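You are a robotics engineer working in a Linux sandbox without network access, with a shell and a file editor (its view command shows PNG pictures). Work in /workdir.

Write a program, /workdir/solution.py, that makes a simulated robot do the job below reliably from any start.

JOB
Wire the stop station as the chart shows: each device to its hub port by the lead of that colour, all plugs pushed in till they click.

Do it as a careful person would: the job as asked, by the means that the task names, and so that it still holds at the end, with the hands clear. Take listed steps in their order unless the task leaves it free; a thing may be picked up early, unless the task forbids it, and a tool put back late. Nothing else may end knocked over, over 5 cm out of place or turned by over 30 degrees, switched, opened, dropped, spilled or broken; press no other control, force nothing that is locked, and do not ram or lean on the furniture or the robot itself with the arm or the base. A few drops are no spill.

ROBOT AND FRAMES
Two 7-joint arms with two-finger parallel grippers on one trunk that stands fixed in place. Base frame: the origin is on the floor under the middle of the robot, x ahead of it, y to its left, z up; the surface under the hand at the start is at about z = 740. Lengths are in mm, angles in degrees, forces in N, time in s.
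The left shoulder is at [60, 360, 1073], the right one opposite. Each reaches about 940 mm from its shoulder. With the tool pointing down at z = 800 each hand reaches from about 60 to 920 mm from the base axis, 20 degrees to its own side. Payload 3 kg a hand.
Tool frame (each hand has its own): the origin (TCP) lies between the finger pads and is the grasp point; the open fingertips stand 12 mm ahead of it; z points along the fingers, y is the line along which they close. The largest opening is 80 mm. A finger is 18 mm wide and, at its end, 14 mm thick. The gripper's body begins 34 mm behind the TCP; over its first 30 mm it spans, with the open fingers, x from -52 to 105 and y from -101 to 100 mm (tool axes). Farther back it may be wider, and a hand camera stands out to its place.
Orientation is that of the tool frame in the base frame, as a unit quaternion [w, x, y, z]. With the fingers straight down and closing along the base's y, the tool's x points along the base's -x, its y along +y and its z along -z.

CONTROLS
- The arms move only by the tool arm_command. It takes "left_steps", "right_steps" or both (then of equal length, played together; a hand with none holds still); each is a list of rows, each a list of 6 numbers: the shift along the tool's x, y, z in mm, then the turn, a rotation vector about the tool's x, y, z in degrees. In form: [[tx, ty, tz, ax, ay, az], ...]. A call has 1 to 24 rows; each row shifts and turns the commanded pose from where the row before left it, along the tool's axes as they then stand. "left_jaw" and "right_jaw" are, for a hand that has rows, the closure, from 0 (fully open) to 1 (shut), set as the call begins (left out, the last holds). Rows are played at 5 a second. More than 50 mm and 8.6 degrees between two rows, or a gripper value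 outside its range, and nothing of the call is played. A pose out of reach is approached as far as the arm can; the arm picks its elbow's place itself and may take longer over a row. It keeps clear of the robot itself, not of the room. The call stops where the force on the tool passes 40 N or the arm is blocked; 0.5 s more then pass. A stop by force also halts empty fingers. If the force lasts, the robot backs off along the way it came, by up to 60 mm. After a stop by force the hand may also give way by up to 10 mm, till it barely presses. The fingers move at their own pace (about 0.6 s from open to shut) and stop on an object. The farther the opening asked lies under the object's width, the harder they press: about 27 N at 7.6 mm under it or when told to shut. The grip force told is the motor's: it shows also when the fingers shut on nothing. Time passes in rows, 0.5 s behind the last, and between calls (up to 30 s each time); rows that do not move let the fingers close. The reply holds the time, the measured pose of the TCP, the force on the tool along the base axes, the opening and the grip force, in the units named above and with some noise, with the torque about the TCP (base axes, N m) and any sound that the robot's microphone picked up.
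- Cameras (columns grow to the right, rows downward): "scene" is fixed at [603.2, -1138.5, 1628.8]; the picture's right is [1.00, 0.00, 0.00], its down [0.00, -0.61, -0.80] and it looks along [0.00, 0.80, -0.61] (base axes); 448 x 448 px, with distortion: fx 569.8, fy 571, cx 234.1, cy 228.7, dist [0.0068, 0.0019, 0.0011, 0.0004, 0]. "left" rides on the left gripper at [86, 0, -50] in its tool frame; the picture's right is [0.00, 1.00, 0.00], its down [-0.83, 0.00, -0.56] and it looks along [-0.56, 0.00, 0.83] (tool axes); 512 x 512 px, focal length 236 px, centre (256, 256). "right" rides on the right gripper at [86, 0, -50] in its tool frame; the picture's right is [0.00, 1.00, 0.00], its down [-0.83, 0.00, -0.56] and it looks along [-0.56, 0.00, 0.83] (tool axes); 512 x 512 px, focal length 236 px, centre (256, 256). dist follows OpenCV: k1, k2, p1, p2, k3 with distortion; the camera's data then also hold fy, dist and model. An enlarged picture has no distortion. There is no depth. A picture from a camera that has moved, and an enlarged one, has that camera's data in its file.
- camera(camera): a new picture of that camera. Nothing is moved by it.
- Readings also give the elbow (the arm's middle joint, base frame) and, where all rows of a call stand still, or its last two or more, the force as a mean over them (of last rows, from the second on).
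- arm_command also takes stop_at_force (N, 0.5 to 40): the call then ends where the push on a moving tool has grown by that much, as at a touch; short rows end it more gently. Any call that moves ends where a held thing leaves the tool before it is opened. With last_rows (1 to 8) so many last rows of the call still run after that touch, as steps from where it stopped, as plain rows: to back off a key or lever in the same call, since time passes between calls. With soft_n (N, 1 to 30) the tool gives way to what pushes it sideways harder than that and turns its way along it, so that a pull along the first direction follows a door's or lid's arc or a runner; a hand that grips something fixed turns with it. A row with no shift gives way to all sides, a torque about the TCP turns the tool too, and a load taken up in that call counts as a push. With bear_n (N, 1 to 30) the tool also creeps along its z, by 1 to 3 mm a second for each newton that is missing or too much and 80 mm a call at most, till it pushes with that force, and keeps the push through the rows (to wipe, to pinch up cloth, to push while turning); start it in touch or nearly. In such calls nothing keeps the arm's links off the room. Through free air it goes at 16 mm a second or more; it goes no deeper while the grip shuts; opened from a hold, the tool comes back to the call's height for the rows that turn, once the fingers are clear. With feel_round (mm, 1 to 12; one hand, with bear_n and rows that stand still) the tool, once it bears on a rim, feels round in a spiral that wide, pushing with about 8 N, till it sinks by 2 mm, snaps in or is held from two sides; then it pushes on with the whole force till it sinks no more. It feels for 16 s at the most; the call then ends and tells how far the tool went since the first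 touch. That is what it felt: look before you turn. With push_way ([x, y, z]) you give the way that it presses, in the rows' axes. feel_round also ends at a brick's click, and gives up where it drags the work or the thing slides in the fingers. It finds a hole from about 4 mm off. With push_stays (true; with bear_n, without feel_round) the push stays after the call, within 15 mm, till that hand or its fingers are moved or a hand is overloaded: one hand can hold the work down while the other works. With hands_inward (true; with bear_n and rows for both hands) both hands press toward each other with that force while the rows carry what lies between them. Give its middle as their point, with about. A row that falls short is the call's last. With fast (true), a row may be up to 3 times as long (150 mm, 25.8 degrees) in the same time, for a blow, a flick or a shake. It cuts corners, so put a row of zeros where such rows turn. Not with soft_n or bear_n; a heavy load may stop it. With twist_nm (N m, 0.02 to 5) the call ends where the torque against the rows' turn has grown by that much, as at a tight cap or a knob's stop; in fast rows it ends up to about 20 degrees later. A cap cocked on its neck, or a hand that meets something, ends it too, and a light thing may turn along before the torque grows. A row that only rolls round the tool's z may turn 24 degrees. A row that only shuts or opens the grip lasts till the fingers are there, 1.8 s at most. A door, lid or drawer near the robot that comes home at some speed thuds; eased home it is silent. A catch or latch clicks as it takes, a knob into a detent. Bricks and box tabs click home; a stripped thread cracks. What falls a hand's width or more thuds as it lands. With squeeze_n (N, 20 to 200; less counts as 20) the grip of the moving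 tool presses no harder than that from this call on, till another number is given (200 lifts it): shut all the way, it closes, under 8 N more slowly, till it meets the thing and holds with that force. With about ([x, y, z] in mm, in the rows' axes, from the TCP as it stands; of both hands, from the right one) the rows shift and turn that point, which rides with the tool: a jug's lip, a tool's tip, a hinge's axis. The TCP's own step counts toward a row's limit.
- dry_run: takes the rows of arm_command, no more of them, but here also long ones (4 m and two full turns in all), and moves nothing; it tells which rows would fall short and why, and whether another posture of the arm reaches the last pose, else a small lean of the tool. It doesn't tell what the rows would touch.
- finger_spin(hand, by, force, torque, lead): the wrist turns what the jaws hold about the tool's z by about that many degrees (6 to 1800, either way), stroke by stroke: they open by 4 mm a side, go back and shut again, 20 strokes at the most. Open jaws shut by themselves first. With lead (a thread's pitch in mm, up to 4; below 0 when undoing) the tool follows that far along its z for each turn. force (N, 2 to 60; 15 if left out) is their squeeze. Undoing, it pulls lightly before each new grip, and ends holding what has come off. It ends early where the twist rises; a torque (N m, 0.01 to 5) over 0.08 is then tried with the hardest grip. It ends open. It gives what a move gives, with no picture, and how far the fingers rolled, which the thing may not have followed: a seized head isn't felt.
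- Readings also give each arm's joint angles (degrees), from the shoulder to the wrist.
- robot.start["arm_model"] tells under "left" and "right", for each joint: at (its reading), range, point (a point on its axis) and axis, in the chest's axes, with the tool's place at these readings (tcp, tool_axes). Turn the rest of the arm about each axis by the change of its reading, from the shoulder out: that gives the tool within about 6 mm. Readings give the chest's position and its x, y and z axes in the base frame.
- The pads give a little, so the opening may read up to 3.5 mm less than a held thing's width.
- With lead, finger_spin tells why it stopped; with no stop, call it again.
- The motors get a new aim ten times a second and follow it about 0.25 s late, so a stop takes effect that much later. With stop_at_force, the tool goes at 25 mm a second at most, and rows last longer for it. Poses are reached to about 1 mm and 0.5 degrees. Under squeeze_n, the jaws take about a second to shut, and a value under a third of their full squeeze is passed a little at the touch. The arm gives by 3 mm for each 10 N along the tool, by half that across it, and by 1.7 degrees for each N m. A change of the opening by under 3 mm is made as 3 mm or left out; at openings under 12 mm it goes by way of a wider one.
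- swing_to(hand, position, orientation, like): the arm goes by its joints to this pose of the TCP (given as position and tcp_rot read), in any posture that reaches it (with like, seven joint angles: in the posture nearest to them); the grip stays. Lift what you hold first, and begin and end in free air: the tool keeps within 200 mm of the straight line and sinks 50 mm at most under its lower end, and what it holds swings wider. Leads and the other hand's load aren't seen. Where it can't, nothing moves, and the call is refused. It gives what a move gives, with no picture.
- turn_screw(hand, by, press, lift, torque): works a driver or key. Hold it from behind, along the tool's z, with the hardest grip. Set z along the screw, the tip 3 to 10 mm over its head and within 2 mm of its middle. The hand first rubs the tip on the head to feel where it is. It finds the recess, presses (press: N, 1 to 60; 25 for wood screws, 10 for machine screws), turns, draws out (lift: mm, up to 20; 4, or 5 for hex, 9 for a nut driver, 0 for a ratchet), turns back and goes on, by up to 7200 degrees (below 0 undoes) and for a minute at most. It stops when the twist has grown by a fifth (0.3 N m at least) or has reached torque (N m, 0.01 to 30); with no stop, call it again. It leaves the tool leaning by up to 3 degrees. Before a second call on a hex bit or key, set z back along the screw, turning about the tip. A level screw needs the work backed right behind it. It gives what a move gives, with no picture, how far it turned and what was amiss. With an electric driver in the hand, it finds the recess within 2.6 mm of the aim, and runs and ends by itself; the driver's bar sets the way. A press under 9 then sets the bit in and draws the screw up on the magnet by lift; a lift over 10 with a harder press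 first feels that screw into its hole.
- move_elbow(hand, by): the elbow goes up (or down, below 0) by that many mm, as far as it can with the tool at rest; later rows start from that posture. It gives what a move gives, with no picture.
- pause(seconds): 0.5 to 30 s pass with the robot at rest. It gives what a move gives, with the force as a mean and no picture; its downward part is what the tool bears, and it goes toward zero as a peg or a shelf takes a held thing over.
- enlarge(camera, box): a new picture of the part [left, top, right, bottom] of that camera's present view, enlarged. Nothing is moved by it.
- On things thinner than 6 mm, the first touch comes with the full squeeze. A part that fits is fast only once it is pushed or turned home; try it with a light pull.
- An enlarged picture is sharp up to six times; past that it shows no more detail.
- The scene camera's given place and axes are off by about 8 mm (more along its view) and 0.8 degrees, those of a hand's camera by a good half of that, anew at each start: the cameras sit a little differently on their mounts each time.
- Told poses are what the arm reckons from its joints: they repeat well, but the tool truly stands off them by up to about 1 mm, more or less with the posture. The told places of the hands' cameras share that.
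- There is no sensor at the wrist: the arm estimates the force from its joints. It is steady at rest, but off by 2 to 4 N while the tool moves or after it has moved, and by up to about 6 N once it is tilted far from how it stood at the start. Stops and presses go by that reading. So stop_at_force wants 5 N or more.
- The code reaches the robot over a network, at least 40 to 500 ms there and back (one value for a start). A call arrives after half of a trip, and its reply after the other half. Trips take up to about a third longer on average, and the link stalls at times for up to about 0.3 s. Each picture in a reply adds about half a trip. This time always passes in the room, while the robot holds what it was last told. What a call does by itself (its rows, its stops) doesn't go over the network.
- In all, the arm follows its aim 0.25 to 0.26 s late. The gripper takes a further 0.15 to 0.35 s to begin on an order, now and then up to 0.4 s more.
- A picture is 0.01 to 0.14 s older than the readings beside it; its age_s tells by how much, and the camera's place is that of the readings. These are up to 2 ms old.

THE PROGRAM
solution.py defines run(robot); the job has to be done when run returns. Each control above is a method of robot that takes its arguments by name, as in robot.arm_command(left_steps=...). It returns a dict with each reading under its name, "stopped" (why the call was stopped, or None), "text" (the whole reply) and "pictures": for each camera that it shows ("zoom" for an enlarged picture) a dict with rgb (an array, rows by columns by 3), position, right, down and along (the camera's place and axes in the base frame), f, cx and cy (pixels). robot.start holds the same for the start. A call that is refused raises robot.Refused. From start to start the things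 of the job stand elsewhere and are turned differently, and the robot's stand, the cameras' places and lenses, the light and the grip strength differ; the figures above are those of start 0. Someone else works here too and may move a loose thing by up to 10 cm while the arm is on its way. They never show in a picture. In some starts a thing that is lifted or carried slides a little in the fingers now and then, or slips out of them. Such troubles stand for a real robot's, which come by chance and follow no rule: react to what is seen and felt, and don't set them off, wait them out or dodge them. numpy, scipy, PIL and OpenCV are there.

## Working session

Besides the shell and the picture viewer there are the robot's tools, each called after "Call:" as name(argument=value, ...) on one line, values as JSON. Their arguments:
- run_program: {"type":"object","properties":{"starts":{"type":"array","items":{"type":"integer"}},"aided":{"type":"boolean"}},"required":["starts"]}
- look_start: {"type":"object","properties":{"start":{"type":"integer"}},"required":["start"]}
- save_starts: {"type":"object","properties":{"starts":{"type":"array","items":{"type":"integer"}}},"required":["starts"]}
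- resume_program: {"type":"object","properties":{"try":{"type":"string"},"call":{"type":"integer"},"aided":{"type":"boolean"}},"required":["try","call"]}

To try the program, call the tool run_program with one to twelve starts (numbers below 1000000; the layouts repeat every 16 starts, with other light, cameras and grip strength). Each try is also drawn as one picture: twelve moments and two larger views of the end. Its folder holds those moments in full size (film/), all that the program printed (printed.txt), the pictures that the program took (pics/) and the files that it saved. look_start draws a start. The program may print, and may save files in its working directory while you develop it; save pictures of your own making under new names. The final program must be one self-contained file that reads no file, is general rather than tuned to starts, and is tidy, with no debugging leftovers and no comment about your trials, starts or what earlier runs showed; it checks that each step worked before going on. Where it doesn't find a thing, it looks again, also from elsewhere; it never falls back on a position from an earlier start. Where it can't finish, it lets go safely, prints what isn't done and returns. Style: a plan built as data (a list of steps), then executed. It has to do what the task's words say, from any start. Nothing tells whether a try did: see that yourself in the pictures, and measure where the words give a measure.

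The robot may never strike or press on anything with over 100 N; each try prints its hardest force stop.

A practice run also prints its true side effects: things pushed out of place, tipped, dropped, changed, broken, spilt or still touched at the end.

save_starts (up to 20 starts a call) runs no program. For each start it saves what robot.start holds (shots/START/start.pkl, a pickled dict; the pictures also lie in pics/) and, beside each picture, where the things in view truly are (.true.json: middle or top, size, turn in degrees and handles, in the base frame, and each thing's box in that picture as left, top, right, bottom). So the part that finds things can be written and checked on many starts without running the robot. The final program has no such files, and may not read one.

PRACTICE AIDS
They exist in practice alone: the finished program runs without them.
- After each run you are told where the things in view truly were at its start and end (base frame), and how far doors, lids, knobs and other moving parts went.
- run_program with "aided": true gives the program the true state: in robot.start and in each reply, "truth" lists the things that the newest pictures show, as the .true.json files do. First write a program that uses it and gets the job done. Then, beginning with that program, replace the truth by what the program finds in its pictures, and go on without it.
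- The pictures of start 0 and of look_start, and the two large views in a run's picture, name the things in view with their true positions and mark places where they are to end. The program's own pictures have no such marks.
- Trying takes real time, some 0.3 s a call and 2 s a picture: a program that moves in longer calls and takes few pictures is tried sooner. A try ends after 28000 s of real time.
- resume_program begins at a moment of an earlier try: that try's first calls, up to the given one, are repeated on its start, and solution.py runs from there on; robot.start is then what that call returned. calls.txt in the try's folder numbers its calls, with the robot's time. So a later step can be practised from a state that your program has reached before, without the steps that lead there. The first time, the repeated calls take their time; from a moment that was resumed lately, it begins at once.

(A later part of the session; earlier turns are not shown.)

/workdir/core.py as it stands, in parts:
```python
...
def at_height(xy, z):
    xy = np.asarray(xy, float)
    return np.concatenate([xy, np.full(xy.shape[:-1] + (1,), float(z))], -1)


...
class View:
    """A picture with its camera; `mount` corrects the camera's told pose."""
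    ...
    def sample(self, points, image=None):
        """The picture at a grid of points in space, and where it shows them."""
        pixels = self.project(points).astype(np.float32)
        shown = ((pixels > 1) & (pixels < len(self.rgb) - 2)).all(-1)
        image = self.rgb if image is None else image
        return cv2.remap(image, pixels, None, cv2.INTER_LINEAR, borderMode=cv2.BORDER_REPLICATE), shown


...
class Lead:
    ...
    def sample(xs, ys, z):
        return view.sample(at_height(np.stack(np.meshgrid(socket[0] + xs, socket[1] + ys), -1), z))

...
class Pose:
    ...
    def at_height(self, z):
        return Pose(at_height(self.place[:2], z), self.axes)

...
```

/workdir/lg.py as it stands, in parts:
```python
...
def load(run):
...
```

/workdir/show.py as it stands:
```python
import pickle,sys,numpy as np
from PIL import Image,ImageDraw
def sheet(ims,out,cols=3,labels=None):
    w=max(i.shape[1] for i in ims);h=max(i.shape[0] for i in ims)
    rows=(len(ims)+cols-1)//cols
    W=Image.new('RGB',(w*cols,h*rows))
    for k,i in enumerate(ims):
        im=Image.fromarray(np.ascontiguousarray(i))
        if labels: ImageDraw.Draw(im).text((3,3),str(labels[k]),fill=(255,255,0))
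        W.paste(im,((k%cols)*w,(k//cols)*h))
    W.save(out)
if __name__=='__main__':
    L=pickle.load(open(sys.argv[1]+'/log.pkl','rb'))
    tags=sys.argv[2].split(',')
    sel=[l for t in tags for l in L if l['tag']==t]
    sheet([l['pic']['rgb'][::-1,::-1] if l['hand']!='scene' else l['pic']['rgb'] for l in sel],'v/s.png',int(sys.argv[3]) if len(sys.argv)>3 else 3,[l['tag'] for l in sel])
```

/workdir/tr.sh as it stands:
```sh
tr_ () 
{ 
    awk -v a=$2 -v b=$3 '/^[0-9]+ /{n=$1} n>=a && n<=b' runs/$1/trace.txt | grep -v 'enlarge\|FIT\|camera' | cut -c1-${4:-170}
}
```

```bash
cd /workdir && cat src/p4_station.py src/p5_arms.py; cat src/dev.py
```

```text
# ---------------------------------------------------------------- poses and room

@dataclass
class Pose:
    place: np.ndarray
    axes: np.ndarray

    def moved(self, *shift):
        return Pose(self.place + np.array(shift, float), self.axes)

    def at_height(self, z):
        return Pose(at_height(self.place[:2], z), self.axes)

    def lean(self):
        """The shortest turn, as a vector in degrees, that brings fingers from straight down to these."""
        x, y, z = self.axes[:, 2]
        return np.array([y, -x, 0]) * np.degrees(np.arccos(np.clip(-z, -1, 1))) / max(np.hypot(x, y), 1e-9)

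    def yaw(self):
        return bearing(Rotation.from_rotvec(-self.lean(), degrees=True).apply(-self.axes[:, 0]))

    def of(self, points):
        return self.place + points @ self.axes.T


def hand_pose(place, yaw=0.0, pitch=0.0, roll=0.0):
    """Fingers down and camera behind, then turned, rolled and leant back."""
    turn = Rotation.from_euler("ZXY", [yaw, roll, -pitch], degrees=True).as_matrix()
    return Pose(np.array(place, float), turn * [-1, 1, -1])


def hold_of(place, tilt=0.0, yaw=0.0):
    """A plug's pose in the tool's frame, from where it sits ahead, left and up, and how its nose is raised."""
    level = hand_pose(place, 0, PITCH).axes.T
    return Pose(level @ place, level @ Rotation.from_euler("ZY", [yaw, -tilt], degrees=True).as_matrix())


USUAL_HOLD = hold_of(PLUG_IN_HAND)


def plug_pose(xy, z, yaw=0.0, roll=0.0, hold=USUAL_HOLD):
    """The pose of a hand whose plug lies level and has its middle there."""
    axes = Rotation.from_euler("ZX", [yaw, roll], degrees=True).as_matrix() @ hold.axes.T
    return Pose(at_height(xy, z) - axes @ hold.place, axes)


def catch_pose(hand, place, nose=DOWN, back=0.0):
    """The pose of a hand that takes a plug which hangs there, slanted with it as far as there is room."""
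    yaw = SIDE[hand] * CATCH_YAW
    outward, aside = turned(nose[:2], -yaw)
    slants = np.clip(np.degrees([np.arctan2(-outward, -nose[2]), np.arcsin(aside)]), *CATCH_SLANTS)
    axes = Rotation.from_euler("ZYZ", [yaw, 90 + slants[0], slants[1]], degrees=True).as_matrix() @ USUAL_HOLD.axes.T
    return Pose(place - axes @ USUAL_HOLD.place + at_height(back * heading(yaw), 0), axes)


class PlugFit:
    """Matches a plug's edges to a picture. A fit is its shift, its tilt and its yaw from an expected pose."""

    def __init__(self, view, frame):
        self.view, self.frame, self.image = view, frame, cv2.GaussianBlur(np.sqrt(view.rgb), (0, 0), 1.3)

    def in_space(self, fits):
        noses = Rotation.from_euler("ZY", fits[..., [4, 3]] * [1, -1], degrees=True).apply([1, 0, 0])
        return self.frame.of(fits[..., :3]), noses @ self.frame.axes.T

    def steps(self, fits, edges, image, width):
        """For each fit, by how much an image differs from just inside to just outside these edges."""
        along, radius, angle, lean = edge_points(edges).T[..., None]
        middles, noses = (part[:, None] for part in self.in_space(np.atleast_2d(fits)))
        aside = np.cross(noses, self.view.place - middles)
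        aside /= np.linalg.norm(aside, axis=-1, keepdims=True)
        outward = np.cos(angle) * np.cross(aside, noses) + np.sin(angle) * aside
        edge, across = middles + along * noses + radius * outward, width * (outward + lean * noses)
        return self.view.sample(edge - across, image)[0] - self.view.sample(edge + across, image)[0]

    def match(self, fits, edges, width):
        contrast = np.linalg.norm(self.steps(fits, edges, self.image, width), axis=-1)
        return (contrast / (contrast + 0.5)).mean(1)

    def search(self, score, spans, widths):
        """The best fit within these spans: of many tries, ever fewer are refined, with ever narrower edges."""
        sight = (self.frame.place - self.view.place) @ self.frame.axes
        aside = np.cross(sight, [1, 0, 0])
        ways = np.array([sight, aside, np.cross(aside, sight)])
        ways /= np.linalg.norm(ways, axis=1, keepdims=True)
        strides = np.diag([4.5, 0.8, 1.4, 4.5, 3.5]) @ block_diag(ways, np.eye(2))
        fits, chance = (2 * qmc.Sobol(5, scramble=False).random_base2(15) - 1) * spans, np.random.default_rng(0)
        scores = np.concatenate([score(part, widths[0]) for part in np.split(fits, 16)])
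        for width, kept in zip(widths, (150, 40, 10, 3)):
            fits = fits[np.argsort(-scores)[:kept]]
            for _ in range(3):
                shifts = chance.normal(0, width, (kept, 1600 // kept, 5)) @ strides
                tries = np.concatenate([fits[:, None], fits[:, None] + shifts], axis=1)
                rated = score(tries.reshape(-1, 5), width).reshape(kept, -1)
                fits, scores = tries[np.arange(kept), rated.argmax(1)], rated.max(1)
        return fits[scores.argmax()]


def oddness(fits, usual):
    """Grows slowly as fits lie farther from the expected pose than is usual."""
    return np.log1p((fits / usual) ** 2).sum(-1)


@cache
def edge_points(edges):
    points = []
    for first, last, radius, start, end, lean in edges:
        count = round(np.hypot(last - first, np.radians(end - start) * radius) / 1.5) + 1
        points += [(along, radius, side * angle, lean) for side in (1, -1) for along, angle
                   in zip(np.linspace(first, last, count), np.radians(np.linspace(start, end, count)))]
    return np.array(points)


def find_hold(view, pose, droop):
    """How the plug sits in the hand, its nose lower by `droop` than it looks; None where it is not found."""
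    fitter = PlugFit(view, Pose(pose.of(USUAL_HOLD.place), pose.axes @ USUAL_HOLD.axes))

    def score(fits, width):
        return (0.65 * fitter.match(fits, HELD_EDGES, width) + 0.35 * fitter.match(fits, RIM_EDGES, width)
                - 0.012 * oddness(fits, (3, 1, 2, 5, 2)))

    fit = fitter.search(score, (12, 1, 10, 50, 0), (0.5, 0.3, 0.2, 0.2))
    match = fitter.match(fit, HELD_EDGES, 0.2)[0]
    NOTE("", "HOLD", fit + [*PLUG_IN_HAND, 0, 0], 100 * match)
    return hold_of(PLUG_IN_HAND + fit[:3], fit[3] - droop, fit[4]) if match > HELD_MATCH else None


def find_hanging(view, colour, edge, near, nose):
    """The middle and the nose's way of the plug that hangs about there; None where it is not found."""
    rays = view.rays(np.moveaxis(np.indices(view.rgb.shape[:2])[::-1], 0, -1))
    on_table = rays @ [view.place[2] - TABLE, 0, edge + 3 - view.place[0]] > 0
    ratio = cv2.GaussianBlur((view.rgb + 2) / (np.median(view.rgb[on_table], axis=0) + 2), (0, 0), 1.5)
    if colour == "white":
        share = (0.09 - np.abs(ratio[..., 0] / ratio[..., 2] - WHITE_WARMTH)) / 0.04 * (ratio.min(-1) > 0.5)
    else:
        share = colour_shares(ratio)[colour] / 0.25
    share = cv2.GaussianBlur(np.clip(share, 0, 1).astype(np.float32), (0, 0), 3)
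    if colour == "white":
        share[~on_table] = np.nan       # the floor has the same hue, so that only edges tell before it
    fitter = PlugFit(view, Pose(near, Rotation.align_vectors([nose], [[1, 0, 0]])[0].as_matrix()))

    def score(fits, width):
        coloured = np.nan_to_num(fitter.steps(fits, BODY_EDGES, share, 3 * width), nan=0.45).mean(1)
        _, shown = view.sample(fitter.frame.of(np.atleast_2d(fits)[None, :, :3]))
        return (fitter.match(fits, HANGING_EDGES, width) + 0.4 * coloured - 0.2 * ~shown[0]
                - 0.02 * oddness(fits, (15, 25, 25, 12, 12)))

    fit = fitter.search(score, (45, 60, 60, 40, 40), (1.5, 0.8, 0.4, 0.25))
    NOTE("", "FIT", fitter.in_space(fit), 100 * score(fit, 0.25)[0], 100 * fitter.match(fit, HANGING_EDGES, 0.25)[0])
    return fitter.in_space(fit) if score(fit, 0.25)[0] > HANGING_MATCH else None


@dataclass
class Station:
    sockets: np.ndarray
    edge: float                                     # x of the table's front edge
    wired: list = field(default_factory=list)

    @property
    def face(self):
        return self.sockets[:, 0].mean()

    @property
    def middle(self):
        return self.sockets[[0, -1], 1].mean()

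    def hanging_place(self, height=CATCH_HEIGHT):
        return np.array([self.face - CATCH_BACK, 0, height])

    def beside(self, y, margin):
        return (y < self.sockets[0, 1] + margin) & (y > self.sockets[-1, 1] - margin)

    def hides(self, camera, cells):
        share = (self.face - camera[0]) / np.maximum(cells[..., 0] - camera[0], 1e-6)
        hit = camera + share[..., None] * (cells - camera)
        return (share < 1) & (hit[..., 2] > TABLE + 18) & self.beside(hit[..., 1], 70)

    def depth_under(self, points, wire):
        """How deep points lie under the bow of a lead that is plugged in; below 0 in front of it."""
        ends = self.sockets[[wire.device, wire.port], 1]
        half = np.ptp(ends) / 2
        aside = np.maximum(np.abs(points[..., 1] - ends.mean()) - 25, 0) / half
        bow = 70 + (np.sqrt(max((CORD_LENGTH / 2) ** 2 - half ** 2, 900)) - 25) * (1 - aside ** 1.5)
        return np.where(aside < 1, points[..., 0] - self.face + bow, -1000)

    def room_for(self, pose):
        """How far a low hand stays from the rail, the plugs in it and the raised parts of their cords."""
        balls, radii = pose.of(HAND_BALLS[:, :3]), HAND_BALLS[:, 3]
        room = np.where(self.beside(balls[:, 1], 100), self.face - balls[:, 0] - radii, 1000).min()
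        for wire, (back, sag, radius) in product(self.wired, STANDING_OUT):
            points = self.sockets[[wire.device, wire.port]] - [back, 0, sag]
            room = min(room, (np.linalg.norm(balls - points[:, None], axis=-1) - radii).min() - radius)
        return room


# ---------------------------------------------------------------- choosing a way

@dataclass
class Way:
    """How a hand takes a lead from the table: by a plug, by the cord behind it, or by any part that shows."""
    cost: float
    hand: str
    grip: Pose
    opening: float
    widths: tuple
    plug: Plug = None
    tail: float = 0.0           # the length of cord to that plug; below 0 where the plug lies behind the hand


def cheapest(ways):
    return min(filter(None, ways), key=lambda way: way.cost, default=None)


def shortfall(value, enough):
    return np.maximum(0, enough - value)


class Planner:
    """Finds how a hand can get hold of one loose lead."""

    def __init__(self, arms, station, lead, own, clutter):
        self.arms, self.station, self.lead, self.own, self.others = arms, station, lead, own, point_tree(clutter)

    def finger_room(self, grip, opening):
        """How far fingers that straddle this lead stay from the rest of it and from other leads."""
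        place, yaw = grip.place[:2], grip.yaw()
        feet = place + turned(np.array(list(product((-4, 4), np.linspace(-1, 1, 7) * (opening / 2 + 8)))), yaw)
        rooms = [self.others.query(feet)[0]]
        for points, band, radius in ((self.lead.points(), opening / 2 - 3, 4), (self.own, opening / 2 + 6, 0)):
            beside = points[np.abs((points - place) @ heading(yaw + 90)) > band]
            rooms.append(point_tree(beside).query(feet)[0] - radius)
        return np.min(rooms) - 6

    def rated(self, way):
        """The way with the cost of its hazards added, if the hand can get there at all."""
        station, hand, grip = self.station, way.hand, way.grip
        reach = min(self.arms.spare_reach(hand, pose) for pose in (grip, grip.moved(0, 0, 80)))
        if reach < 3 or grip.place[0] < station.edge + 5:
            return None
        room, fingers = station.room_for(grip), self.finger_room(grip, way.opening)
        depth = max([0] + [station.depth_under(grip.place, wire) for wire in station.wired])
        way.cost += (0.3 * shortfall(fingers, 8) + 0.03 * shortfall(reach, 50) + 0.1 * shortfall(room, 20)
                     + 0.02 * depth + 0.005 * abs(self.arms.wrist_turn(hand, grip)[1]))
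        return way if room > 5 and fingers > (0 if way.plug else -3.5) else None

    def by_plug(self, plug, hand):
        for twist in (0, 7, -7, 14, -14):
            grip = plug_pose(plug.place, TABLE + PLUG_RADIUS, plug.yaw + twist)
            cost = 0.1 * abs(twist) + 6 * shortfall(plug.score, 0.8)
            yield self.rated(Way(cost, hand, grip, PLUG_OPENING, ON_PLUG, plug))

    def by_cord(self, plug, hand):
        for index, side in product(range(6, len(plug.cord) - 2, 2), (1, -1)):
            tail, yaw = index * CORD_STEP, bearing(side * (plug.cord[index - 2] - plug.cord[index + 2]))
            if tail <= LONGEST_TAIL:
                grip = hand_pose(at_height(plug.cord[index], CORD_GRIP), yaw)
                yield self.rated(Way(3.2 + (tail / 110) ** 2, hand, grip, CORD_OPENING, ON_CORD, plug, side * tail))

    def by_any_part(self):
        """Pinches of one strand, or of all that lie side by side, wherever the lead's colour shows."""
        for point, width in product(self.own[::12], (6, 30)):
            offsets = self.own - point
            distances = np.linalg.norm(offsets, axis=1)
            if (distances < 40).sum() < 100:    # too little for a cord
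                continue
            near = offsets[distances < 10]
            yaw = bearing(np.linalg.svd(near - near.mean(0))[2][0])
            along, across = turned(offsets, -yaw).T
            span = across[(np.abs(along) < 10) & (np.abs(across) < width)]
            place = at_height(point + heading(yaw + 90) * (span.min() + span.max()) / 2, CORD_GRIP)
            for hand, turn in product(HANDS, (0, 180)):
                grip = hand_pose(place, yaw + turn)
                yield self.rated(Way(7.5, hand, grip, np.ptp(span) + 12, ON_ANYTHING, tail=UNKNOWN_TAIL))

    def ways(self):
        ways = [way for plug, hand in product(self.lead.plugs, HANDS)
                for way in (*self.by_plug(plug, hand), *self.by_cord(plug, hand)) if way]
        hemmed_in = all(way.cost > 6 for way in ways)
        return ways + [way for way in self.by_any_part() if way] if hemmed_in else ways

    def share_under(self, wire):
        """How much of this lead lies under that wire's bow, once it is in."""
        return np.clip(self.station.depth_under(self.own, wire) / 30, 0, 1).sum() / max(len(self.own), 1)


# ---------------------------------------------------------------- the arms

class Arms:
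    """Moves the hands to poses in the base frame and takes their pictures."""

    def __init__(self, robot):
        self.robot, self.state = robot, robot.start
        self.mounts = {hand: np.zeros(6) for hand in HANDS}
        self.shoulders = {hand: np.add(robot.start["chest position"], robot.start["arm_model"][hand]["point"][1])
                          for hand in HANDS}

    def pose(self, hand):
        w, x, y, z = self.state[hand + "_tcp_rot"]
        return Pose(np.array(self.state[hand + "_position"], float), Rotation.from_quat([x, y, z, w]).as_matrix())

    def width(self, hand):
        return self.state[hand + "_width"]

    def holds(self, hand, widths):
        return widths[0] < self.width(hand) < widths[1]

    def wrist_turn(self, hand, pose):
        """The way from the shoulder to a pose, and how far outward from it the hand is turned there."""
        way = bearing(pose.place - self.shoulders[hand])
        return way, wrap(SIDE[hand] * (pose.yaw() - way) + 55) - 55

    def spare_reach(self, hand, pose):
        """How far the arm stays from the ends of its reach, and its wrist from the ends of its turn."""
        stretch = np.linalg.norm(pose.place - self.shoulders[hand] - WRIST * pose.axes[:, 2])
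        _, outward = self.wrist_turn(hand, pose)
        return min(STRETCH[1] - stretch, stretch - STRETCH[0], 3 * (0.115 * stretch - 4 - outward), 3 * (225 + outward))

    def within_reach(self, hand, pose):
        """The pose, shifted level toward or away from the shoulder as far as the arm's reach asks for."""
        wrist = pose.place - self.shoulders[hand] - WRIST * pose.axes[:, 2]
        least, most = np.sqrt(np.maximum(np.add(STRETCH, [25, -25]) ** 2 - wrist[2] ** 2, 0))
        level = np.linalg.norm(wrist[:2])
        return pose.moved(*wrist[:2] * (np.clip(level, least, most) / level - 1), 0)

    def look(self, hand, box=None):
        reply = self.robot.camera(camera=hand) if box is None else self.robot.enlarge(camera=hand, box=box)
        return View(next(iter(reply["pictures"].values())), hand, self.mounts[hand])

    def call(self, control, **options):
        try:
            self.state = getattr(self.robot, control)(**options)
        except self.robot.Refused as refusal:
            raise Trouble(f"a move was refused: {refusal}") from refusal
        return self.state

    def command(self, rows, openings=None, **options):
        options.update({hand + "_steps": np.asarray(steps, float).tolist() for hand, steps in rows.items()})
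        options.update({hand + "_jaw": 1 - opening / WIDE_OPEN for hand, opening in (openings or {}).items()})
        return self.call("arm_command", **options)

    def put_elbows_out(self):
        """Brings arms whose posture has drifted back to the usual one; the hands end where they are."""
        for hand in HANDS:
            if np.abs(np.subtract(self.state[hand + "_joint angles"], ELBOW_OUT)[[2, 4]]).max() > 14:
                self.call("swing_to", hand=hand, position=self.state[hand + "_position"],
                          orientation=self.state[hand + "_tcp_rot"], like=ELBOW_OUT)

    def set_opening(self, hand, opening):
        self.command({hand: np.zeros((1, 6))}, {hand: opening})

    def rows_along(self, paths, pace):
        """Rows that ease the hands together through their lists of poses, the way round that the wrists can turn."""
        def coordinates(hand, pose):
            way, outward = self.wrist_turn(hand, pose)
            return [*pose.place, *pose.lean()[:2], way + SIDE[hand] * outward]

        knots = np.array([[coordinates(hand, pose) for pose in [self.pose(hand)] + path]
                          for hand, path in paths.items()])
        shifts, turns = np.linalg.norm(np.split(np.diff(knots, axis=1), 2, axis=-1), axis=-1)
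        lengths = np.maximum(shifts / pace, turns / 7.6)
        marks = np.concatenate([[0], np.cumsum(lengths.max(0) + 1e-6)])
        even = np.linspace(0, 1, int(np.ceil(1.3 * marks[-1])) + 1)
        done = marks[-1] * (even + np.sin(np.pi / 2 * even) ** 2) / 2
        rows = {}
        for hand, columns in zip(paths, knots.swapaxes(1, 2)):
            track = np.transpose([np.interp(done, marks, column) for column in columns])
            turn = (Rotation.from_rotvec(at_height(track[:, 3:5], 0), degrees=True)
                    * Rotation.from_euler("ZY", np.column_stack([track[:, 5], np.full(len(done), 180)]), degrees=True))
            rows[hand] = np.hstack([turn[:-1].inv().apply(np.diff(track[:, :3], axis=0)),
                                    (turn[:-1].inv() * turn[1:]).as_rotvec(degrees=True)])
        return rows

    def move(self, goals, openings=None, pace=49.0, **options):
        """Takes each hand to a pose or through a list of poses, by at most `pace` mm a row."""
        paths = {hand: goal if isinstance(goal, list) else [goal] for hand, goal in goals.items()}
        rows = self.rows_along(paths, pace)
        for first in range(0, len(next(iter(rows.values()))), 24):
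            stopped = self.command({h: rows[h][first:first + 24] for h in rows}, openings, **options)["stopped"]
            if stopped:
                raise Trouble(stopped)
        for hand, path in paths.items():
            if np.linalg.norm(self.pose(hand).place - path[-1].place) > 8:
                raise Trouble(f"the {hand} hand did not arrive")

    def rise(self, height):
        """Brings hands that are lower up to a height."""
        poses = {hand: self.pose(hand) for hand in HANDS}
        goals = {hand: self.within_reach(hand, pose.at_height(height)) for hand, pose in poses.items()
                 if pose.place[2] < height - 10}
        if goals:
            self.move(goals)

    def lower(self, hand, pose):
        """Brings the hand down to a pose, the last stretch gently."""
        self.move({hand: pose.moved(0, 0, 17)}, pace=20.0)
        self.move({hand: pose}, pace=3.0, stop_at_force=15)

    def let_go(self, hand):
        """Opens the fingers a little and draws them back along their length."""
        self.set_opening(hand, max(PLUG_OPENING - 3, self.width(hand)))
        pose = self.pose(hand)
        self.move({hand: pose.moved(*(-70 * pose.axes[:, 2]))}, pace=30.0)


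# ---- development wrapper (not part of the final program)
import pickle as _pk, time as _time, traceback as _tb
_LOG = []
_OUT = open("trace.txt", "w")
np.set_printoptions(precision=1, suppress=True, linewidth=200)


def _say(*a):
    print(*a, file=_OUT, flush=True)


def _fmt(x):
    if isinstance(x, Plug):
        return "plug(%.0f,%.0f,%.0f deg,%.2f)" % (*x.place, x.yaw, x.score)
    if isinstance(x, Way):
        return "%s %s %.1f tail %d at %s %.0f %s" % ("cord" if x.tail else "take", x.hand, x.cost, x.tail, x.grip.place[:2].round(), x.grip.yaw(), _fmt(x.plug) if x.plug else "BLIND open %.0f" % x.opening)
    if isinstance(x, dict) and x and isinstance(next(iter(x.values())), Planner):
        return "\n" + "\n".join("      %s %s buried %d" % (c, [_fmt(p) + str(len(p.cord)) for p in pl.lead.plugs], pl.lead.buried) for c, pl in x.items())
    return str(x)


def NOTE(*a):
    _say("  #", *[_fmt(x) for x in a])
    if a and isinstance(a[0], str) and a[0]:
        _Spy.step = a[0]


_find_hanging = find_hanging


def find_hanging(view, colour, edge, near, nose):
    found = _find_hanging(view, colour, edge, near, nose)
    ps = [t for t in _LOG[-1]["truth"] or [] if t["name"].startswith(colour + " plug")]
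    if ps:
        t = min(ps, key=lambda t: np.linalg.norm(t["centre"] - near))
        _LOG[-1]["hang"] = dict(colour=colour, near=near, nose=nose, spread=60, true=t, fit=found)
        NOTE("", "HANG", view.hand, colour, np.array(t["centre"]) - near, t["tilt"], "err", found and found[0] - t["centre"], found and round(np.degrees(np.arccos(-found[1][2])) - t["tilt"]))
    return found


class _Spy:
    step = ""

    def __init__(s, r):
        s._r, s.start, s.Refused, s.n, s.state = r, r.start, r.Refused, 0, r.start
        s.truth = None

    def __getattr__(s, name):
        def call(**k):
            s.n += 1
            rep = getattr(s._r, name)(**k)
            if name in ("camera", "enlarge"):
                _LOG.append(dict(tag="%d %s" % (s.n, s.step), n=s.n, hand=k["camera"], pic=next(iter(rep["pictures"].values())), truth=rep.get("truth"),
                                 state={a: b for a, b in s.state.items() if a not in ("pictures", "arm_model")}, box=k.get("box")))
                _say(s.n, name, k["camera"])
            elif "left_position" in rep:
                s.state = rep
                for h in HANDS:
                    if h + "_steps" in k or k.get("hand") == h:
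                        held = ""
                        if rep.get("truth") and 5 < rep[h + "_width"] < 20:
                            w, x, y, z = rep[h + "_tcp_rot"]; R = (Rotation.from_quat([x, y, z, w]).as_matrix() * [-1, 1, -1]) @ Rotation.from_euler("y", PITCH, degrees=True).as_matrix()
                            for t in rep["truth"]:
                                d = np.array(t["centre"]) - rep[h + "_position"]
                                if "plug" in t["name"] and np.linalg.norm(d) < 25:
                                    held += " held %s tilt %s" % (d @ R, t.get("tilt"))
                        _say(s.n, "t", rep["t"], h[0], rep[h + "_position"], "F", rep[h + "_wrist_force"], "w", rep[h + "_width"], held, (rep["stopped"] or "")[:150], rep.get("heard", ""))
                if "out of reach" in rep["text"] or "would" in rep["text"]:
                    _say("SHORT", [l for l in rep["text"].split("\n") if "reach" in l or "would" in l], rep["left_joint angles"], rep["right_joint angles"])
            return rep
        return call


_run = run


def run(robot):
    spy = _Spy(robot)
    try:
        _run(spy)
    except Exception:
        _say(_tb.format_exc())
        raise
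    finally:
        _pk.dump(_LOG, open("log.pkl", "wb"))
```

```bash
cd /workdir && . ./tr.sh; tr_ 052_start329 340 440 200; cat sh.py; grep -n 'camera' runs/052_start329/trace.txt | awk -F: '{print $2}' | tr '\n' ';' | cut -c1-2000
```

```text
  #  green 4.1 take left 0.1 tail 0 at [570. 374.] 19 plug(578,376,19 deg,0.96)
  #  blue 0.8 take right 0.8 tail 0 at [661. 105.] 14 plug(670,107,14 deg,0.95)
  #  WAY blue take right 0.8 tail 0 at [661. 105.] 14 plug(670,107,14 deg,0.95) 
      green ['plug(594,327,18 deg,0.97)44', 'plug(578,376,19 deg,0.96)44'] buried 0
      blue ['plug(670,107,14 deg,0.95)44', 'plug(653,171,13 deg,0.79)44'] buried 0
  # take_lead
341 t 758.7 l [535.7, 521.1, 1001.3] F [0.4, -2.7, -0.7] w 80.0   
341 t 758.7 r [646.7, 102.2, 836.7] F [-2.2, 1.6, -0.8] w 29.0   
  #  plug(670,107,14 deg,0.95) plug(671,109,15 deg,0.95) plug(656,174,13 deg,0.78)
343 t 760.9 r [662.7, 106.6, 772.5] F [-1.1, 1.2, -0.5] w 29.0   
344 t 763.2 r [663.1, 107.5, 755.7] F [-0.1, 1.3, 0.2] w 29.2   
345 t 764.3 r [663.0, 107.4, 755.7] F [-0.4, 1.5, -1.4] w 13.6   
  # draw_out
  # hoist
346 t 781.5 r [645.2, 105.7, 1167.3] F [-1.5, 1.0, -1.3] w 13.6   
347 t 783.5 r [645.0, 106.1, 1198.6] F [-0.6, 0.2, -1.2] w 13.6   
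348 t 786.1 r [646.5, 0.1, 1249.7] F [-2.1, 2.2, -2.0] w 13.6   
  # catch_plug
349 t 790.0 l [646.3, 119.0, 882.7] F [0.9, 0.7, 0.2] w 80.0   
351 t 798.9 l [634.3, 93.8, 883.9] F [-0.3, 0.4, -0.1] w 80.0   
353 t 802.3 l [606.7, 64.9, 888.4] F [-0.1, 0.0, 0.3] w 80.0   
357 t 808.5 l [599.7, 53.2, 889.3] F [-0.3, 1.1, 2.1] w 80.0   
363 t 819.0 l [577.4, 14.4, 889.7] F [-0.2, 0.7, 0.6] w 80.0   
364 t 820.6 l [577.7, 14.8, 889.8] F [-0.3, -0.9, 1.6] w 13.6   
  # put_cord_down
  # hoist
  # catch_plug
  # carry_to_rail
365 t 823.7 r [656.1, -140.2, 1071.2] F [-0.3, 1.0, 0.3] w 13.6   
366 t 836.5 l [701.2, 115.5, 863.1] F [0.7, -2.3, 0.3] w 13.6   
366 t 836.5 r [706.9, -150.2, 918.5] F [-1.0, 1.4, -0.2] w 13.6   
367 t 840.6 l [725.2, 103.1, 838.3] F [0.6, -1.8, -0.1] w 13.6   
367 t 840.6 r [734.2, -156.1, 838.3] F [-1.2, 0.8, -1.4] w 13.6   
  #  HOLD [ 8.3  0.4 -7.1  0.9  0.3] 73.46544
  # plug_into_device
369 t 843.1 r [734.6, -156.6, 801.5] F [-1.5, 1.2, 0.4] w 13.6   
  #  HOLD [ 9.9 -0.4 -7.   0.  -0.3] 75.581375
371 t 845.9 r [748.0, -156.3, 792.2] F [-1.0, 1.7, -0.3] w 13.6   
372 t 850.7 r [767.5, -156.2, 793.0] F [-2.8, 1.9, -1.2] w 13.6  stopped in row 4 (right hand): it sank and bears again, or is held from two sides; the commanded pose is now the measured one snap
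  # [18.9  0.5  0.5]
373 t 852.0 r [767.5, -156.2, 793.0] F [-1.9, 1.4, -1.3] w 25.6   
374 t 853.4 r [745.4, -156.4, 858.7] F [-1.0, 0.9, -2.3] w 25.6   
375 t 856.0 r [535.1, -338.5, 1000.3] F [-1.7, 0.9, -1.7] w 25.6   
  # plug_into_hub
376 t 856.8 l [735.6, 83.6, 833.6] F [-1.7, -0.7, -0.3] w 13.6   
377 t 858.1 l [734.9, 82.1, 801.7] F [1.2, -3.4, 0.5] w 13.6   
  #  HOLD [ 9.   0.8 -7.6  0.2  0.6] 71.79504
379 t 860.8 l [750.3, 82.3, 792.2] F [-1.1, -2.7, -1.1] w 13.6   
380 t 865.6 l [768.3, 83.0, 792.7] F [-0.2, -2.9, -1.0] w 13.6  stopped in row 4 (left hand): it sank and bears again, or is held from two sides; the commanded pose is now the measured one snap
  # [18.1  1.  -0.4]
381 t 866.8 l [768.4, 83.0, 792.8] F [-0.1, -2.6, -0.1] w 26.4   
382 t 868.5 l [746.4, 82.8, 858.2] F [0.4, -1.2, -0.7] w 26.4   
  # inspect
383 t 869.3 l [746.4, 82.3, 890.1] F [-0.6, -1.9, 0.0] w 26.4   
384 t 871.6 l [674.7, 195.4, 940.3] F [-0.6, -2.7, -0.6] w 80.0   
384 t 871.6 r [674.6, -103.9, 939.7] F [-1.3, 0.8, -1.0] w 79.6   
  # choose_lead
387 t 873.9 l [556.0, 286.5, 1040.0] F [0.2, -1.7, -1.1] w 80.0   
387 t 873.9 r [554.7, -155.6, 1038.9] F [0.0, -0.6, -2.6] w 79.6   
390 t 876.1 l [556.3, 286.1, 1040.0] F [0.8, -0.1, 0.2] w 80.0   
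  #  green 0.0 take left 0.1 tail 0 at [570. 374.] 19 plug(578,377,19 deg,0.97)
  #  WAY green take left 0.1 tail 0 at [570. 374.] 19 plug(578,377,19 deg,0.97) 
      green ['plug(578,377,19 deg,0.97)44', 'plug(595,327,19 deg,0.97)44'] buried 0
  # take_lead
391 t 879.4 l [555.4, 369.4, 835.3] F [-0.3, -2.0, 0.1] w 29.2   
391 t 879.4 r [536.1, -419.7, 999.3] F [-1.4, 1.0, -0.3] w 79.6   
  #  plug(578,377,19 deg,0.97) plug(577,377,18 deg,0.91) plug(593,328,19 deg,0.84)
393 t 881.7 l [569.6, 373.1, 772.8] F [-0.3, -2.6, 1.0] w 29.2   
394 t 884.0 l [568.2, 374.6, 755.6] F [0.7, -2.2, 0.7] w 29.2   
395 t 885.3 l [568.2, 374.6, 755.6] F [0.6, -2.2, 0.8] w 13.6   
  # draw_out
  # hoist
396 t 902.5 l [557.0, 373.0, 1167.8] F [-0.2, -3.8, -0.2] w 13.6   
397 t 904.4 l [557.2, 372.9, 1199.3] F [-0.9, -1.2, -2.3] w 13.6   
398 t 909.9 l [630.0, 73.9, 1239.2] F [-0.2, -3.3, 0.2] w 13.6   
399 t 912.1 l [647.0, -0.5, 1248.5] F [-0.3, -2.0, -0.5] w 13.6   
  # catch_plug
400 t 916.0 r [650.2, -119.4, 884.6] F [-3.6, -0.4, -3.2] w 79.6   
402 t 924.9 r [633.9, -93.1, 883.4] F [-3.5, 0.4, -3.0] w 79.6   
404 t 928.3 r [610.4, -66.5, 884.5] F [-3.8, 0.1, -3.3] w 79.6   
408 t 934.4 r [603.2, -53.6, 885.5] F [-3.9, -1.3, -3.4] w 79.6   
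414 t 944.7 r [579.4, -14.6, 885.0] F [-4.0, -0.6, -2.7] w 79.6   
415 t 946.3 r [579.5, -14.2, 885.0] F [-4.3, -1.6, -2.3] w 13.6   
  # put_cord_down
  # hoist
  # catch_plug
  # carry_to_rail
416 t 949.4 l [656.9, 139.8, 1070.9] F [-0.2, -3.1, 0.3] w 13.6   
417 t 962.3 l [704.7, 206.0, 928.2] F [-1.0, -2.5, 0.1] w 13.6   
417 t 962.3 r [698.6, -61.6, 864.5] F [-1.6, 1.9, -0.8] w 13.6   
418 t 967.1 l [734.6, 248.0, 838.6] F [-0.2, -1.7, 0.8] w 13.6   
418 t 967.1 r [725.8, -12.8, 837.8] F [-2.1, 0.9, 0.4] w 13.6   
  #  HOLD [10.1 -0.6 -6.5  0.7 -0.4] 69.51115
  # plug_into_device
420 t 969.6 l [736.3, 247.0, 801.2] F [-0.2, -1.5, 0.0] w 13.6   
  #  HOLD [ 9.5  0.6 -7.7  0.4 -0.3] 67.60741
422 t 972.1 l [749.7, 247.9, 793.2] F [-1.9, -2.7, 1.2] w 13.6   
423 t 976.8 l [766.9, 247.9, 793.4] F [-1.3, -2.2, -0.4] w 13.6  stopped in row 4 (left hand): it sank and bears again, or is held from two sides; the commanded pose is now the measured one snap
  # [16.7  1.   0.2]
424 t 978.4 l [767.0, 247.9, 793.4] F [-1.2, -2.2, 0.4] w 25.6   
425 t 979.9 l [745.7, 247.6, 859.4] F [0.5, -2.1, 0.5] w 25.6   
426 t 982.4 l [536.4, 463.4, 1000.7] F [-0.7, -3.4, -0.4] w 25.6   
  # plug_into_hub
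427 t 983.4 r [734.9, 41.9, 833.0] F [-1.5, 1.5, -0.8] w 13.6   
428 t 984.7 r [734.7, 43.4, 801.3] F [-1.3, 0.7, -0.7] w 13.6   
  #  HOLD [10.7 -0.6 -6.6  0.7 -0.2] 73.59451
430 t 987.4 r [748.9, 42.6, 792.6] F [-1.4, 1.4, -1.7] w 13.6   
431 t 991.9 r [767.3, 44.5, 793.0] F [-2.8, 1.7, -1.0] w 13.6  stopped in row 4 (right hand): it sank and bears again, or is held from two sides; the commanded pose is now the measured one snap
  # [18.9  1.4  0.8]
432 t 993.2 r [767.3, 44.5, 793.0] F [-1.8, 2.4, -1.4] w 25.6   
433 t 994.6 r [746.2, 44.2, 858.8] F [-0.8, 2.7, -1.0] w 25.6   
  # inspect
434 t 995.5 r [746.0, 43.4, 889.7] F [-1.3, 1.4, -1.3] w 25.6   
435 t 998.0 l [675.7, 195.4, 940.7] F [-0.8, -0.8, 0.1] w 79.6   
435 t 998.0 r [675.1, -102.9, 940.7] F [-1.3, 0.5, -3.1] w 79.6   
import pickle,sys,numpy as np
from show import sheet
ims=[];labs=[]
cols=4
for a in sys.argv[1:]:
    if a.startswith('c='): cols=int(a[2:]); continue
    run,ns=a.split(':')
    L=pickle.load(open('runs/%s_start%s/log.pkl'%tuple(run.split('.')),'rb'))
    for n in ns.split(','):
        sel=[l for l in L if str(l['n'])==n] if n.isdigit() else ([L[int(n)]] if n[0]=='-' else [l for l in L if n in l['tag']])
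        for l in sel:
            ims.append(l['pic']['rgb'][::-1,::-1] if l['hand']!='scene' else l['pic']['rgb']); labs.append(run+' '+l['tag']+' '+l['hand'])
sheet(ims,'v/s.png',cols,labs)
2 camera left;3 camera right;7 camera left;8 camera right;10 camera left;11 camera right;13 camera left;14 camera right;17 camera left;18 camera right;21 camera left;22 camera right;24 camera left;25 camera right;37 camera left;38 camera right;42 camera left;43 camera right;46 camera right;95 camera left;96 camera right;98 camera left;99 camera right;102 camera right;146 camera left;147 camera right;149 camera left;150 camera right;154 camera right;160 camera left;161 camera right;165 camera left;166 camera right;168 camera left;169 camera right;172 camera left;237 camera left;238 camera right;240 camera left;241 camera right;242 camera left;243 camera right;252 camera left;253 camera right;259 camera left;260 camera right;264 camera left;336 camera left;337 camera right;339 camera left;340 camera right;342 camera right;385 camera left;386 camera right;388 camera left;389 camera right;392 camera left;436 camera left;437 camera right;
```

```bash
cd /workdir && cat > t59.py <<'E'
import pickle,numpy as np,cv2,sys
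sys.argv=sys.argv[:1]
from core import *
from show import sheet
L=pickle.load(open('runs/052_start329/log.pkl','rb'))
ims=[];labs=[]
for n in (238,241,337,386,437):
    l=[l for l in L if l['n']==n][0]
    v=View(l['pic'],l['hand'],np.zeros(6))
    xs=np.arange(830,700,-0.3); ys=np.arange(70,-110,-0.3)
    g=np.stack(np.meshgrid(xs,ys,indexing='ij'),-1)
    rgb,_=v.sample(at_height(g,785))
    ims.append(np.clip(rgb*1.3,0,255).astype(np.uint8)); labs.append(l['tag'])
sheet(ims,'v/s.png',3,labs)
E
python3 t59.py
```

```text
(no output)
```

View /workdir/v/s.png

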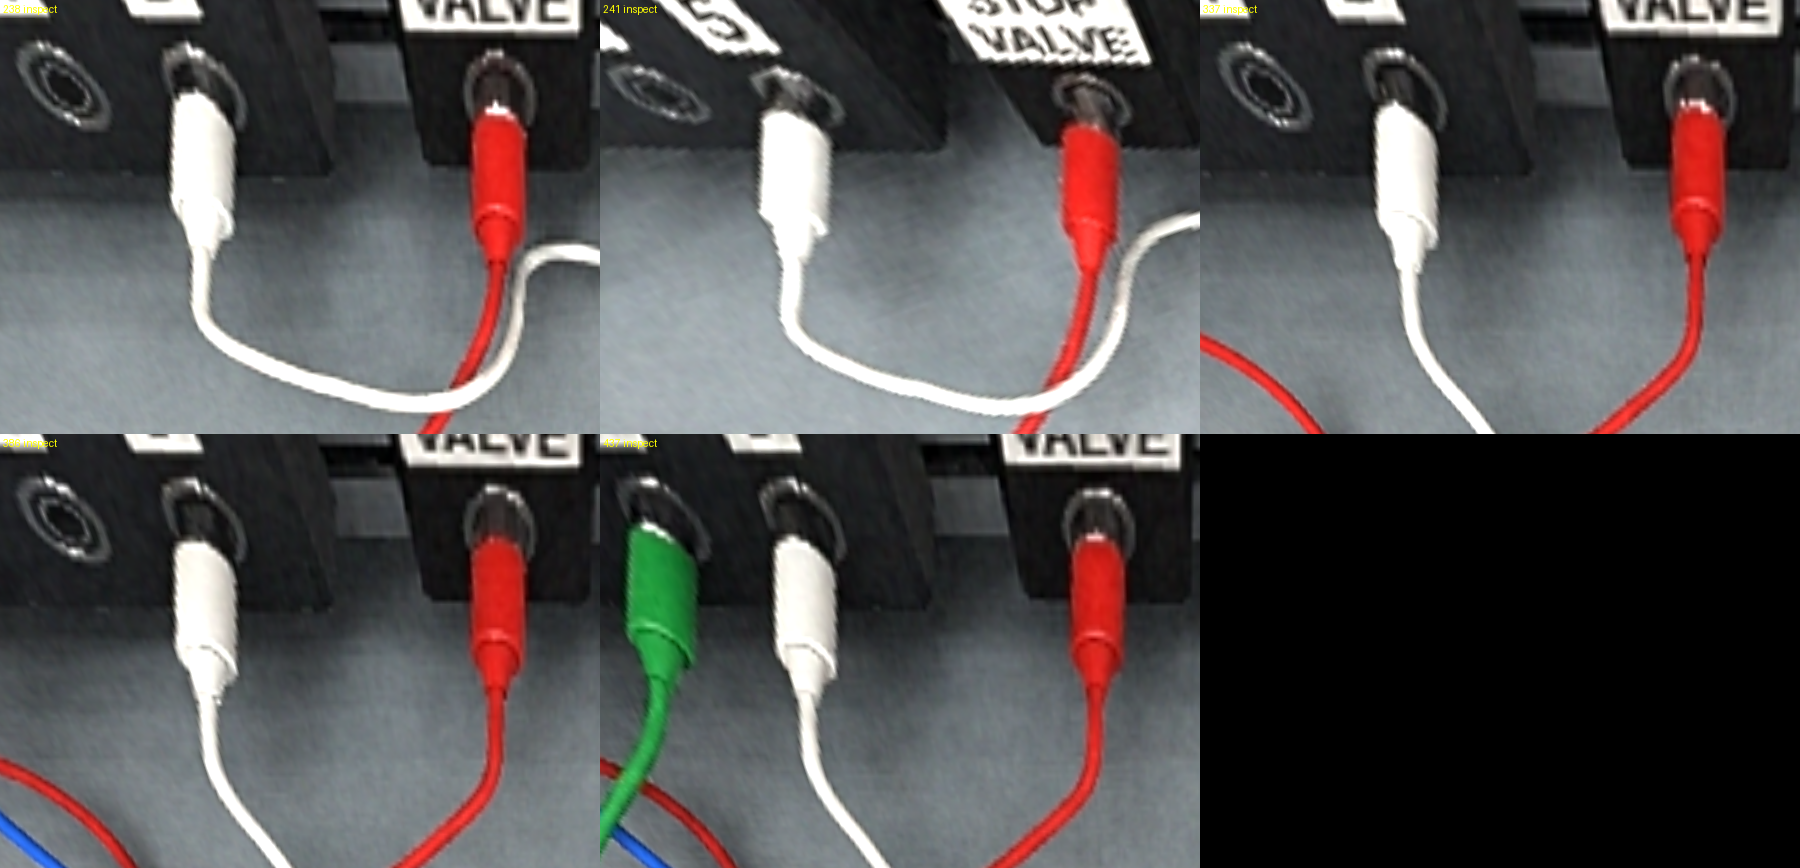

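```bash
cd /workdir && cat src/p3_leads.py; cat exp.sh; cat ed.py; ls runs | awk -F_ '{print $1}' | uniq -c | tail -15
```

```text
# ---------------------------------------------------------------- leads on the table

@dataclass
class Plug:
    """A plug on the table: its middle, and the way its nose points."""
    place: np.ndarray
    yaw: float
    score: float = 1.0
    cord: np.ndarray = None     # points CORD_STEP apart, from the plug's tail on

    def points(self):
        return self.place + turned(np.array(list(product(range(-25, 31, 5), (-4, 4)))), self.yaw)


@dataclass
class Lead:
    """What is seen of a loose lead."""
    plugs: list
    buried: int                 # how many points of its cord lie under another loose lead

    def points(self):
        return np.concatenate([np.zeros((0, 2))] + [part for p in self.plugs for part in (p.points(), p.cord)])

    def clearness(self):
        return sum(2 + plug.score + len(plug.cord) / 100 for plug in self.plugs)


def colour_shares(ratio):
    """How much of each pixel each lead colour fills, from its ratio to the table."""
    chroma = ratio - ratio.mean(-1, keepdims=True)
    hue = hue_of(ratio)
    shares = {}
    for colour, tint in TINTS.items():
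        pure = np.array(tint) - np.mean(tint)
        alike = np.clip((24 - np.abs(wrap(hue - hue_of(tint)))) / 8, 0, 1)
        shares[colour] = np.clip(chroma @ pure / (pure @ pure), 0, 1) * alike
    grey = np.clip((0.36 - np.ptp(ratio, axis=-1) / ratio.max(-1)) / 0.1, 0, 1)
    bright = np.clip((ratio.min(-1) - 1.08) / 0.6, 0, 1)
    warm = np.clip((ratio[..., 0] / ratio[..., 2] - 1.05) / 0.08, 0, 1) * np.clip((ratio.min(-1) - 0.7) / 0.4, 0, 1)
    shares["white"] = np.minimum(bright + 0.5 * warm, 1) * grey
    return shares


def plug_pattern(cells, camera):
    """Where a plug shows its colour and where its black nose in the table's map.

    The cells and the camera are given from the plug's middle: along, across, up.
    """
    rays = at_height(cells, CORD_RADIUS - PLUG_RADIUS) - camera
    colour = np.zeros(cells.shape[:-1], np.float32)
    black = np.zeros_like(colour)
    for height in np.linspace(-PLUG_RADIUS, PLUG_RADIUS, 21):
        probe = camera + rays * (height - camera[2]) / rays[..., 2:]
        along = probe[..., 0]
        solid = np.hypot(probe[..., 1], height) < np.interp(along, *PLUG_PROFILE)
        colour[solid] = (along < BODY_FRONT)[solid]
        black[solid] = (along > NUT_FRONT)[solid]
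    return [cv2.GaussianBlur(layer, (0, 0), 0.8).ravel() for layer in (colour, black)]


def shows_plug(view, socket, colour):
    """Whether a plug of this colour is seen standing in a socket."""
    def sample(xs, ys, z):
        return view.sample(at_height(np.stack(np.meshgrid(socket[0] + xs, socket[1] + ys), -1), z))

    plug, shown = sample(np.arange(-34, -11.0), np.arange(-3, 4.0), socket[2] + 3)
    table, seen = sample(np.arange(-260, -60.0, 4), np.arange(-200, 200.0, 4), TABLE)
    return shown.all() and colour_shares((plug + 2) / (np.median(table[seen], axis=0) + 2))[colour].mean() > 0.3


class TableMap:
    """The table from above in one view: the share of each lead colour in each cell."""

    def __init__(self, view, station, low, high, step):
        self.low, self.step, self.camera = np.array(low, float), step, view.place
        self.grid = np.stack(np.meshgrid(*(np.arange(a, b, step) for a, b in zip(low, high)),
                                         indexing="ij"), -1)
        cells = at_height(self.grid, TABLE + CORD_RADIUS)
        rgb, shown = view.sample(cells)
        shown &= ~station.hides(view.place, cells) & view.clear_of_fingers(cells)
        if not shown.any():
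            raise Trouble("the table is not in view")
        usual = np.median(rgb[shown], axis=0)
        bare = shown & (np.ptp(rgb / usual, axis=-1) < 0.35)
        small = cv2.resize(np.where(bare[..., None], rgb, usual), None, fx=step / 3, fy=step / 3,
                           interpolation=cv2.INTER_AREA)
        ground = cv2.resize(cv2.medianBlur(small.astype(np.uint8), 27), rgb.shape[1::-1])
        ratio = np.where(shown[..., None], (rgb + 2) / (ground + 2.0), 1).astype(np.float32)
        ratio = cv2.GaussianBlur(ratio, (0, 0), 0.6 / step)
        self.on_table = (self.grid[..., 0] > station.edge) & (np.abs(self.grid[..., 1]) < TABLE_HALF)
        self.shares = colour_shares(ratio)
        self.black = np.clip((0.7 - ratio.max(-1)) / 0.4, 0, 1)

    def read(self, layer, points):
        index = np.moveaxis((points - self.low) / self.step, -1, 0)
        return ndimage.map_coordinates(layer, index, order=1)

    def covered(self, colour):
        """Points that lead-sized stretches of this colour cover."""
        parts, _ = ndimage.label((self.shares[colour] > 0.3) & self.on_table, np.ones((3, 3)))
        areas = np.bincount(parts.ravel()) * self.step ** 2
        return self.grid[(parts > 0) & (areas[parts] > 70)]

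    def fit_plug(self, colour, place):
        """The best match of a plug near a place."""
        cells = np.stack(np.meshgrid(np.arange(-36, 45, 1.5), np.arange(-18, 18.1, 1.5), indexing="ij"), -1)
        along, across = cells.reshape(-1, 2).T

        def score(poses, wanted):
            poses = np.atleast_2d(poses)
            ahead = heading(poses[:, 2]).T[:, None]
            points = poses[:, None, :2] + along[:, None] * ahead + across[:, None] * ahead[..., ::-1] * [-1, 1]
            return (0.8 * correlation(self.read(self.shares[colour], points), wanted[0])
                    + 0.2 * correlation(self.read(self.black, points), wanted[1]))

        poses = np.array([[*(place + shift * heading(yaw) + aside * heading(yaw + 90)), yaw]
                          for yaw in range(0, 360, 12) for shift in (-3, 3, 9, 15) for aside in (-3, 0, 3)])
        pose = poses[score(poses, plug_pattern(cells, np.array([0, 0, 1000.0]))).argmax()]
        camera = at_height(turned(self.camera[:2] - pose[:2], -pose[2]), self.camera[2] - TABLE - PLUG_RADIUS)
        wanted = plug_pattern(cells, camera)
        best = optimize.minimize(lambda p: -score(p, wanted)[0], pose, method="Nelder-Mead", options=dict(
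            initial_simplex=pose + np.vstack([np.zeros(3), np.diag([3, 3, 6])]), xatol=0.1, fatol=1e-3))
        return Plug(best.x[:2], wrap(best.x[2]), -best.fun)

    def plugs(self, colour):
        """The plugs of one colour, the clearest first, each with its cord."""
        size = 2 * round(4.5 / self.step) + 1
        thick = cv2.erode((self.shares[colour] * self.on_table).astype(np.float32),
                          cv2.getStructuringElement(cv2.MORPH_ELLIPSE, (size, size)))
        thick = cv2.GaussianBlur(thick, (0, 0), 2.5 / self.step)
        found = []
        for _ in range(6):
            if thick.max() < 0.3:
                break
            place = self.grid[np.unravel_index(thick.argmax(), thick.shape)]
            plug = self.fit_plug(colour, place)
            offset = self.grid - plug.place
            thick[(np.abs(offset @ heading(plug.yaw) + 5) < 22) & (np.abs(offset @ heading(plug.yaw + 90)) < 10)] = 0
            thick[np.linalg.norm(self.grid - place, axis=-1) < 8] = 0
            if plug.score > PLUG_MATCH and all(np.linalg.norm(plug.place - p.place) > 11 for p in found):
                plug.cord = self.follow_cord(colour, plug)
                found.append(plug)
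        return sorted(found, key=lambda plug: -plug.score)[:2]

    def follow_cord(self, colour, plug):
        """The smoothest track along the cord from a plug to past its middle, or as far as it is seen."""
        turns = np.arange(-21, 22, 3.5)
        tracks, ways = np.array([[plug.place - PLUG_HALF * heading(plug.yaw)]]), np.array([plug.yaw + 180])
        scores, gaps = np.zeros(1), np.zeros(1)
        best_score, best = 0.0, tracks[0]
        while len(tracks) and tracks.shape[1] * CORD_STEP < 0.58 * CORD_LENGTH:
            parents, turn = np.repeat(np.arange(len(ways)), len(turns)), np.tile(turns, len(ways))
            ways = ways[parents] + turn
            points = tracks[parents, -1] + CORD_STEP * heading(ways).T
            share = self.read(self.shares[colour], points)
            scores = scores[parents] + np.minimum(share / 0.45, 1) + 0.05 * share - 0.5 * (turn / 16) ** 2
            gaps = np.where(share > 0.2, 0, gaps[parents] + 1)
            order = np.flatnonzero(gaps < 6)
            order = order[np.argsort(-scores[order])]
            states = np.round(np.column_stack([points / 1.5, ways / 3.5])[order])
            keep = order[np.sort(np.unique(states, axis=0, return_index=True)[1])[:150]]
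            tracks = np.concatenate([tracks[parents[keep]], points[keep, None]], axis=1)
            ways, scores, gaps = ways[keep], scores[keep], gaps[keep]
            if len(keep) and scores[0] > best_score + 0.3:
                best_score, best = scores[0], tracks[0]
        return best

    def lead(self, colour, loose):
        plugs = self.plugs(colour)
        cords = np.concatenate([plug.cord for plug in plugs] + [np.zeros((0, 2))])
        fine = np.concatenate([cords, (cords[1:] + cords[:-1]) / 2])
        tops = np.max([self.read(self.shares[c], fine) for c in loose], axis=0)
        return Lead(plugs, int((tops > self.read(self.shares[colour], fine) + 0.2).sum()))


def covered_points(maps, colour):
    """Where a colour covers the table, each part as the nearest cameras see it."""
    cameras, parts = np.array([m.camera[1] for m in maps]), []
    for index, points in enumerate(m.covered(colour) for m in maps):
        aside = np.abs(points[:, 1:] - cameras)
        parts.append(points[aside[:, index] < aside.min(1) + 50])
    return np.concatenate(parts)
#!/bin/bash
cd /workdir; ./build.sh; cat core.py $1 src/dev.py > solution.py; python3 -m py_compile solution.py
def sub(f,*pairs):
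    f='/workdir/src/'+[n for n in __import__('os').listdir('/workdir/src') if n.startswith(f)][0]
    s=open(f).read()
    for a,b in zip(pairs[::2],pairs[1::2]):
        assert s.count(a)==1,(f,a,s.count(a))
        s=s.replace(a,b)
    open(f,'w').write(s)
def cut(f,start,end,new):
    f='/workdir/src/'+[n for n in __import__('os').listdir('/workdir/src') if n.startswith(f)][0]
    s=open(f).read(); assert s.count(start)==1,(f,start,s.count(start))
    i=s.index(start); j=s.index(end,i+1) if end else len(s)
    open(f,'w').write(s[:i]+new+s[j:])
     12 033
     10 034
      4 035
      5 036
      2 037
     12 038
      1 039
      1 040
      1 041
     12 042
     12 043
     12 049
      6 050
     10 051
      8 052
```

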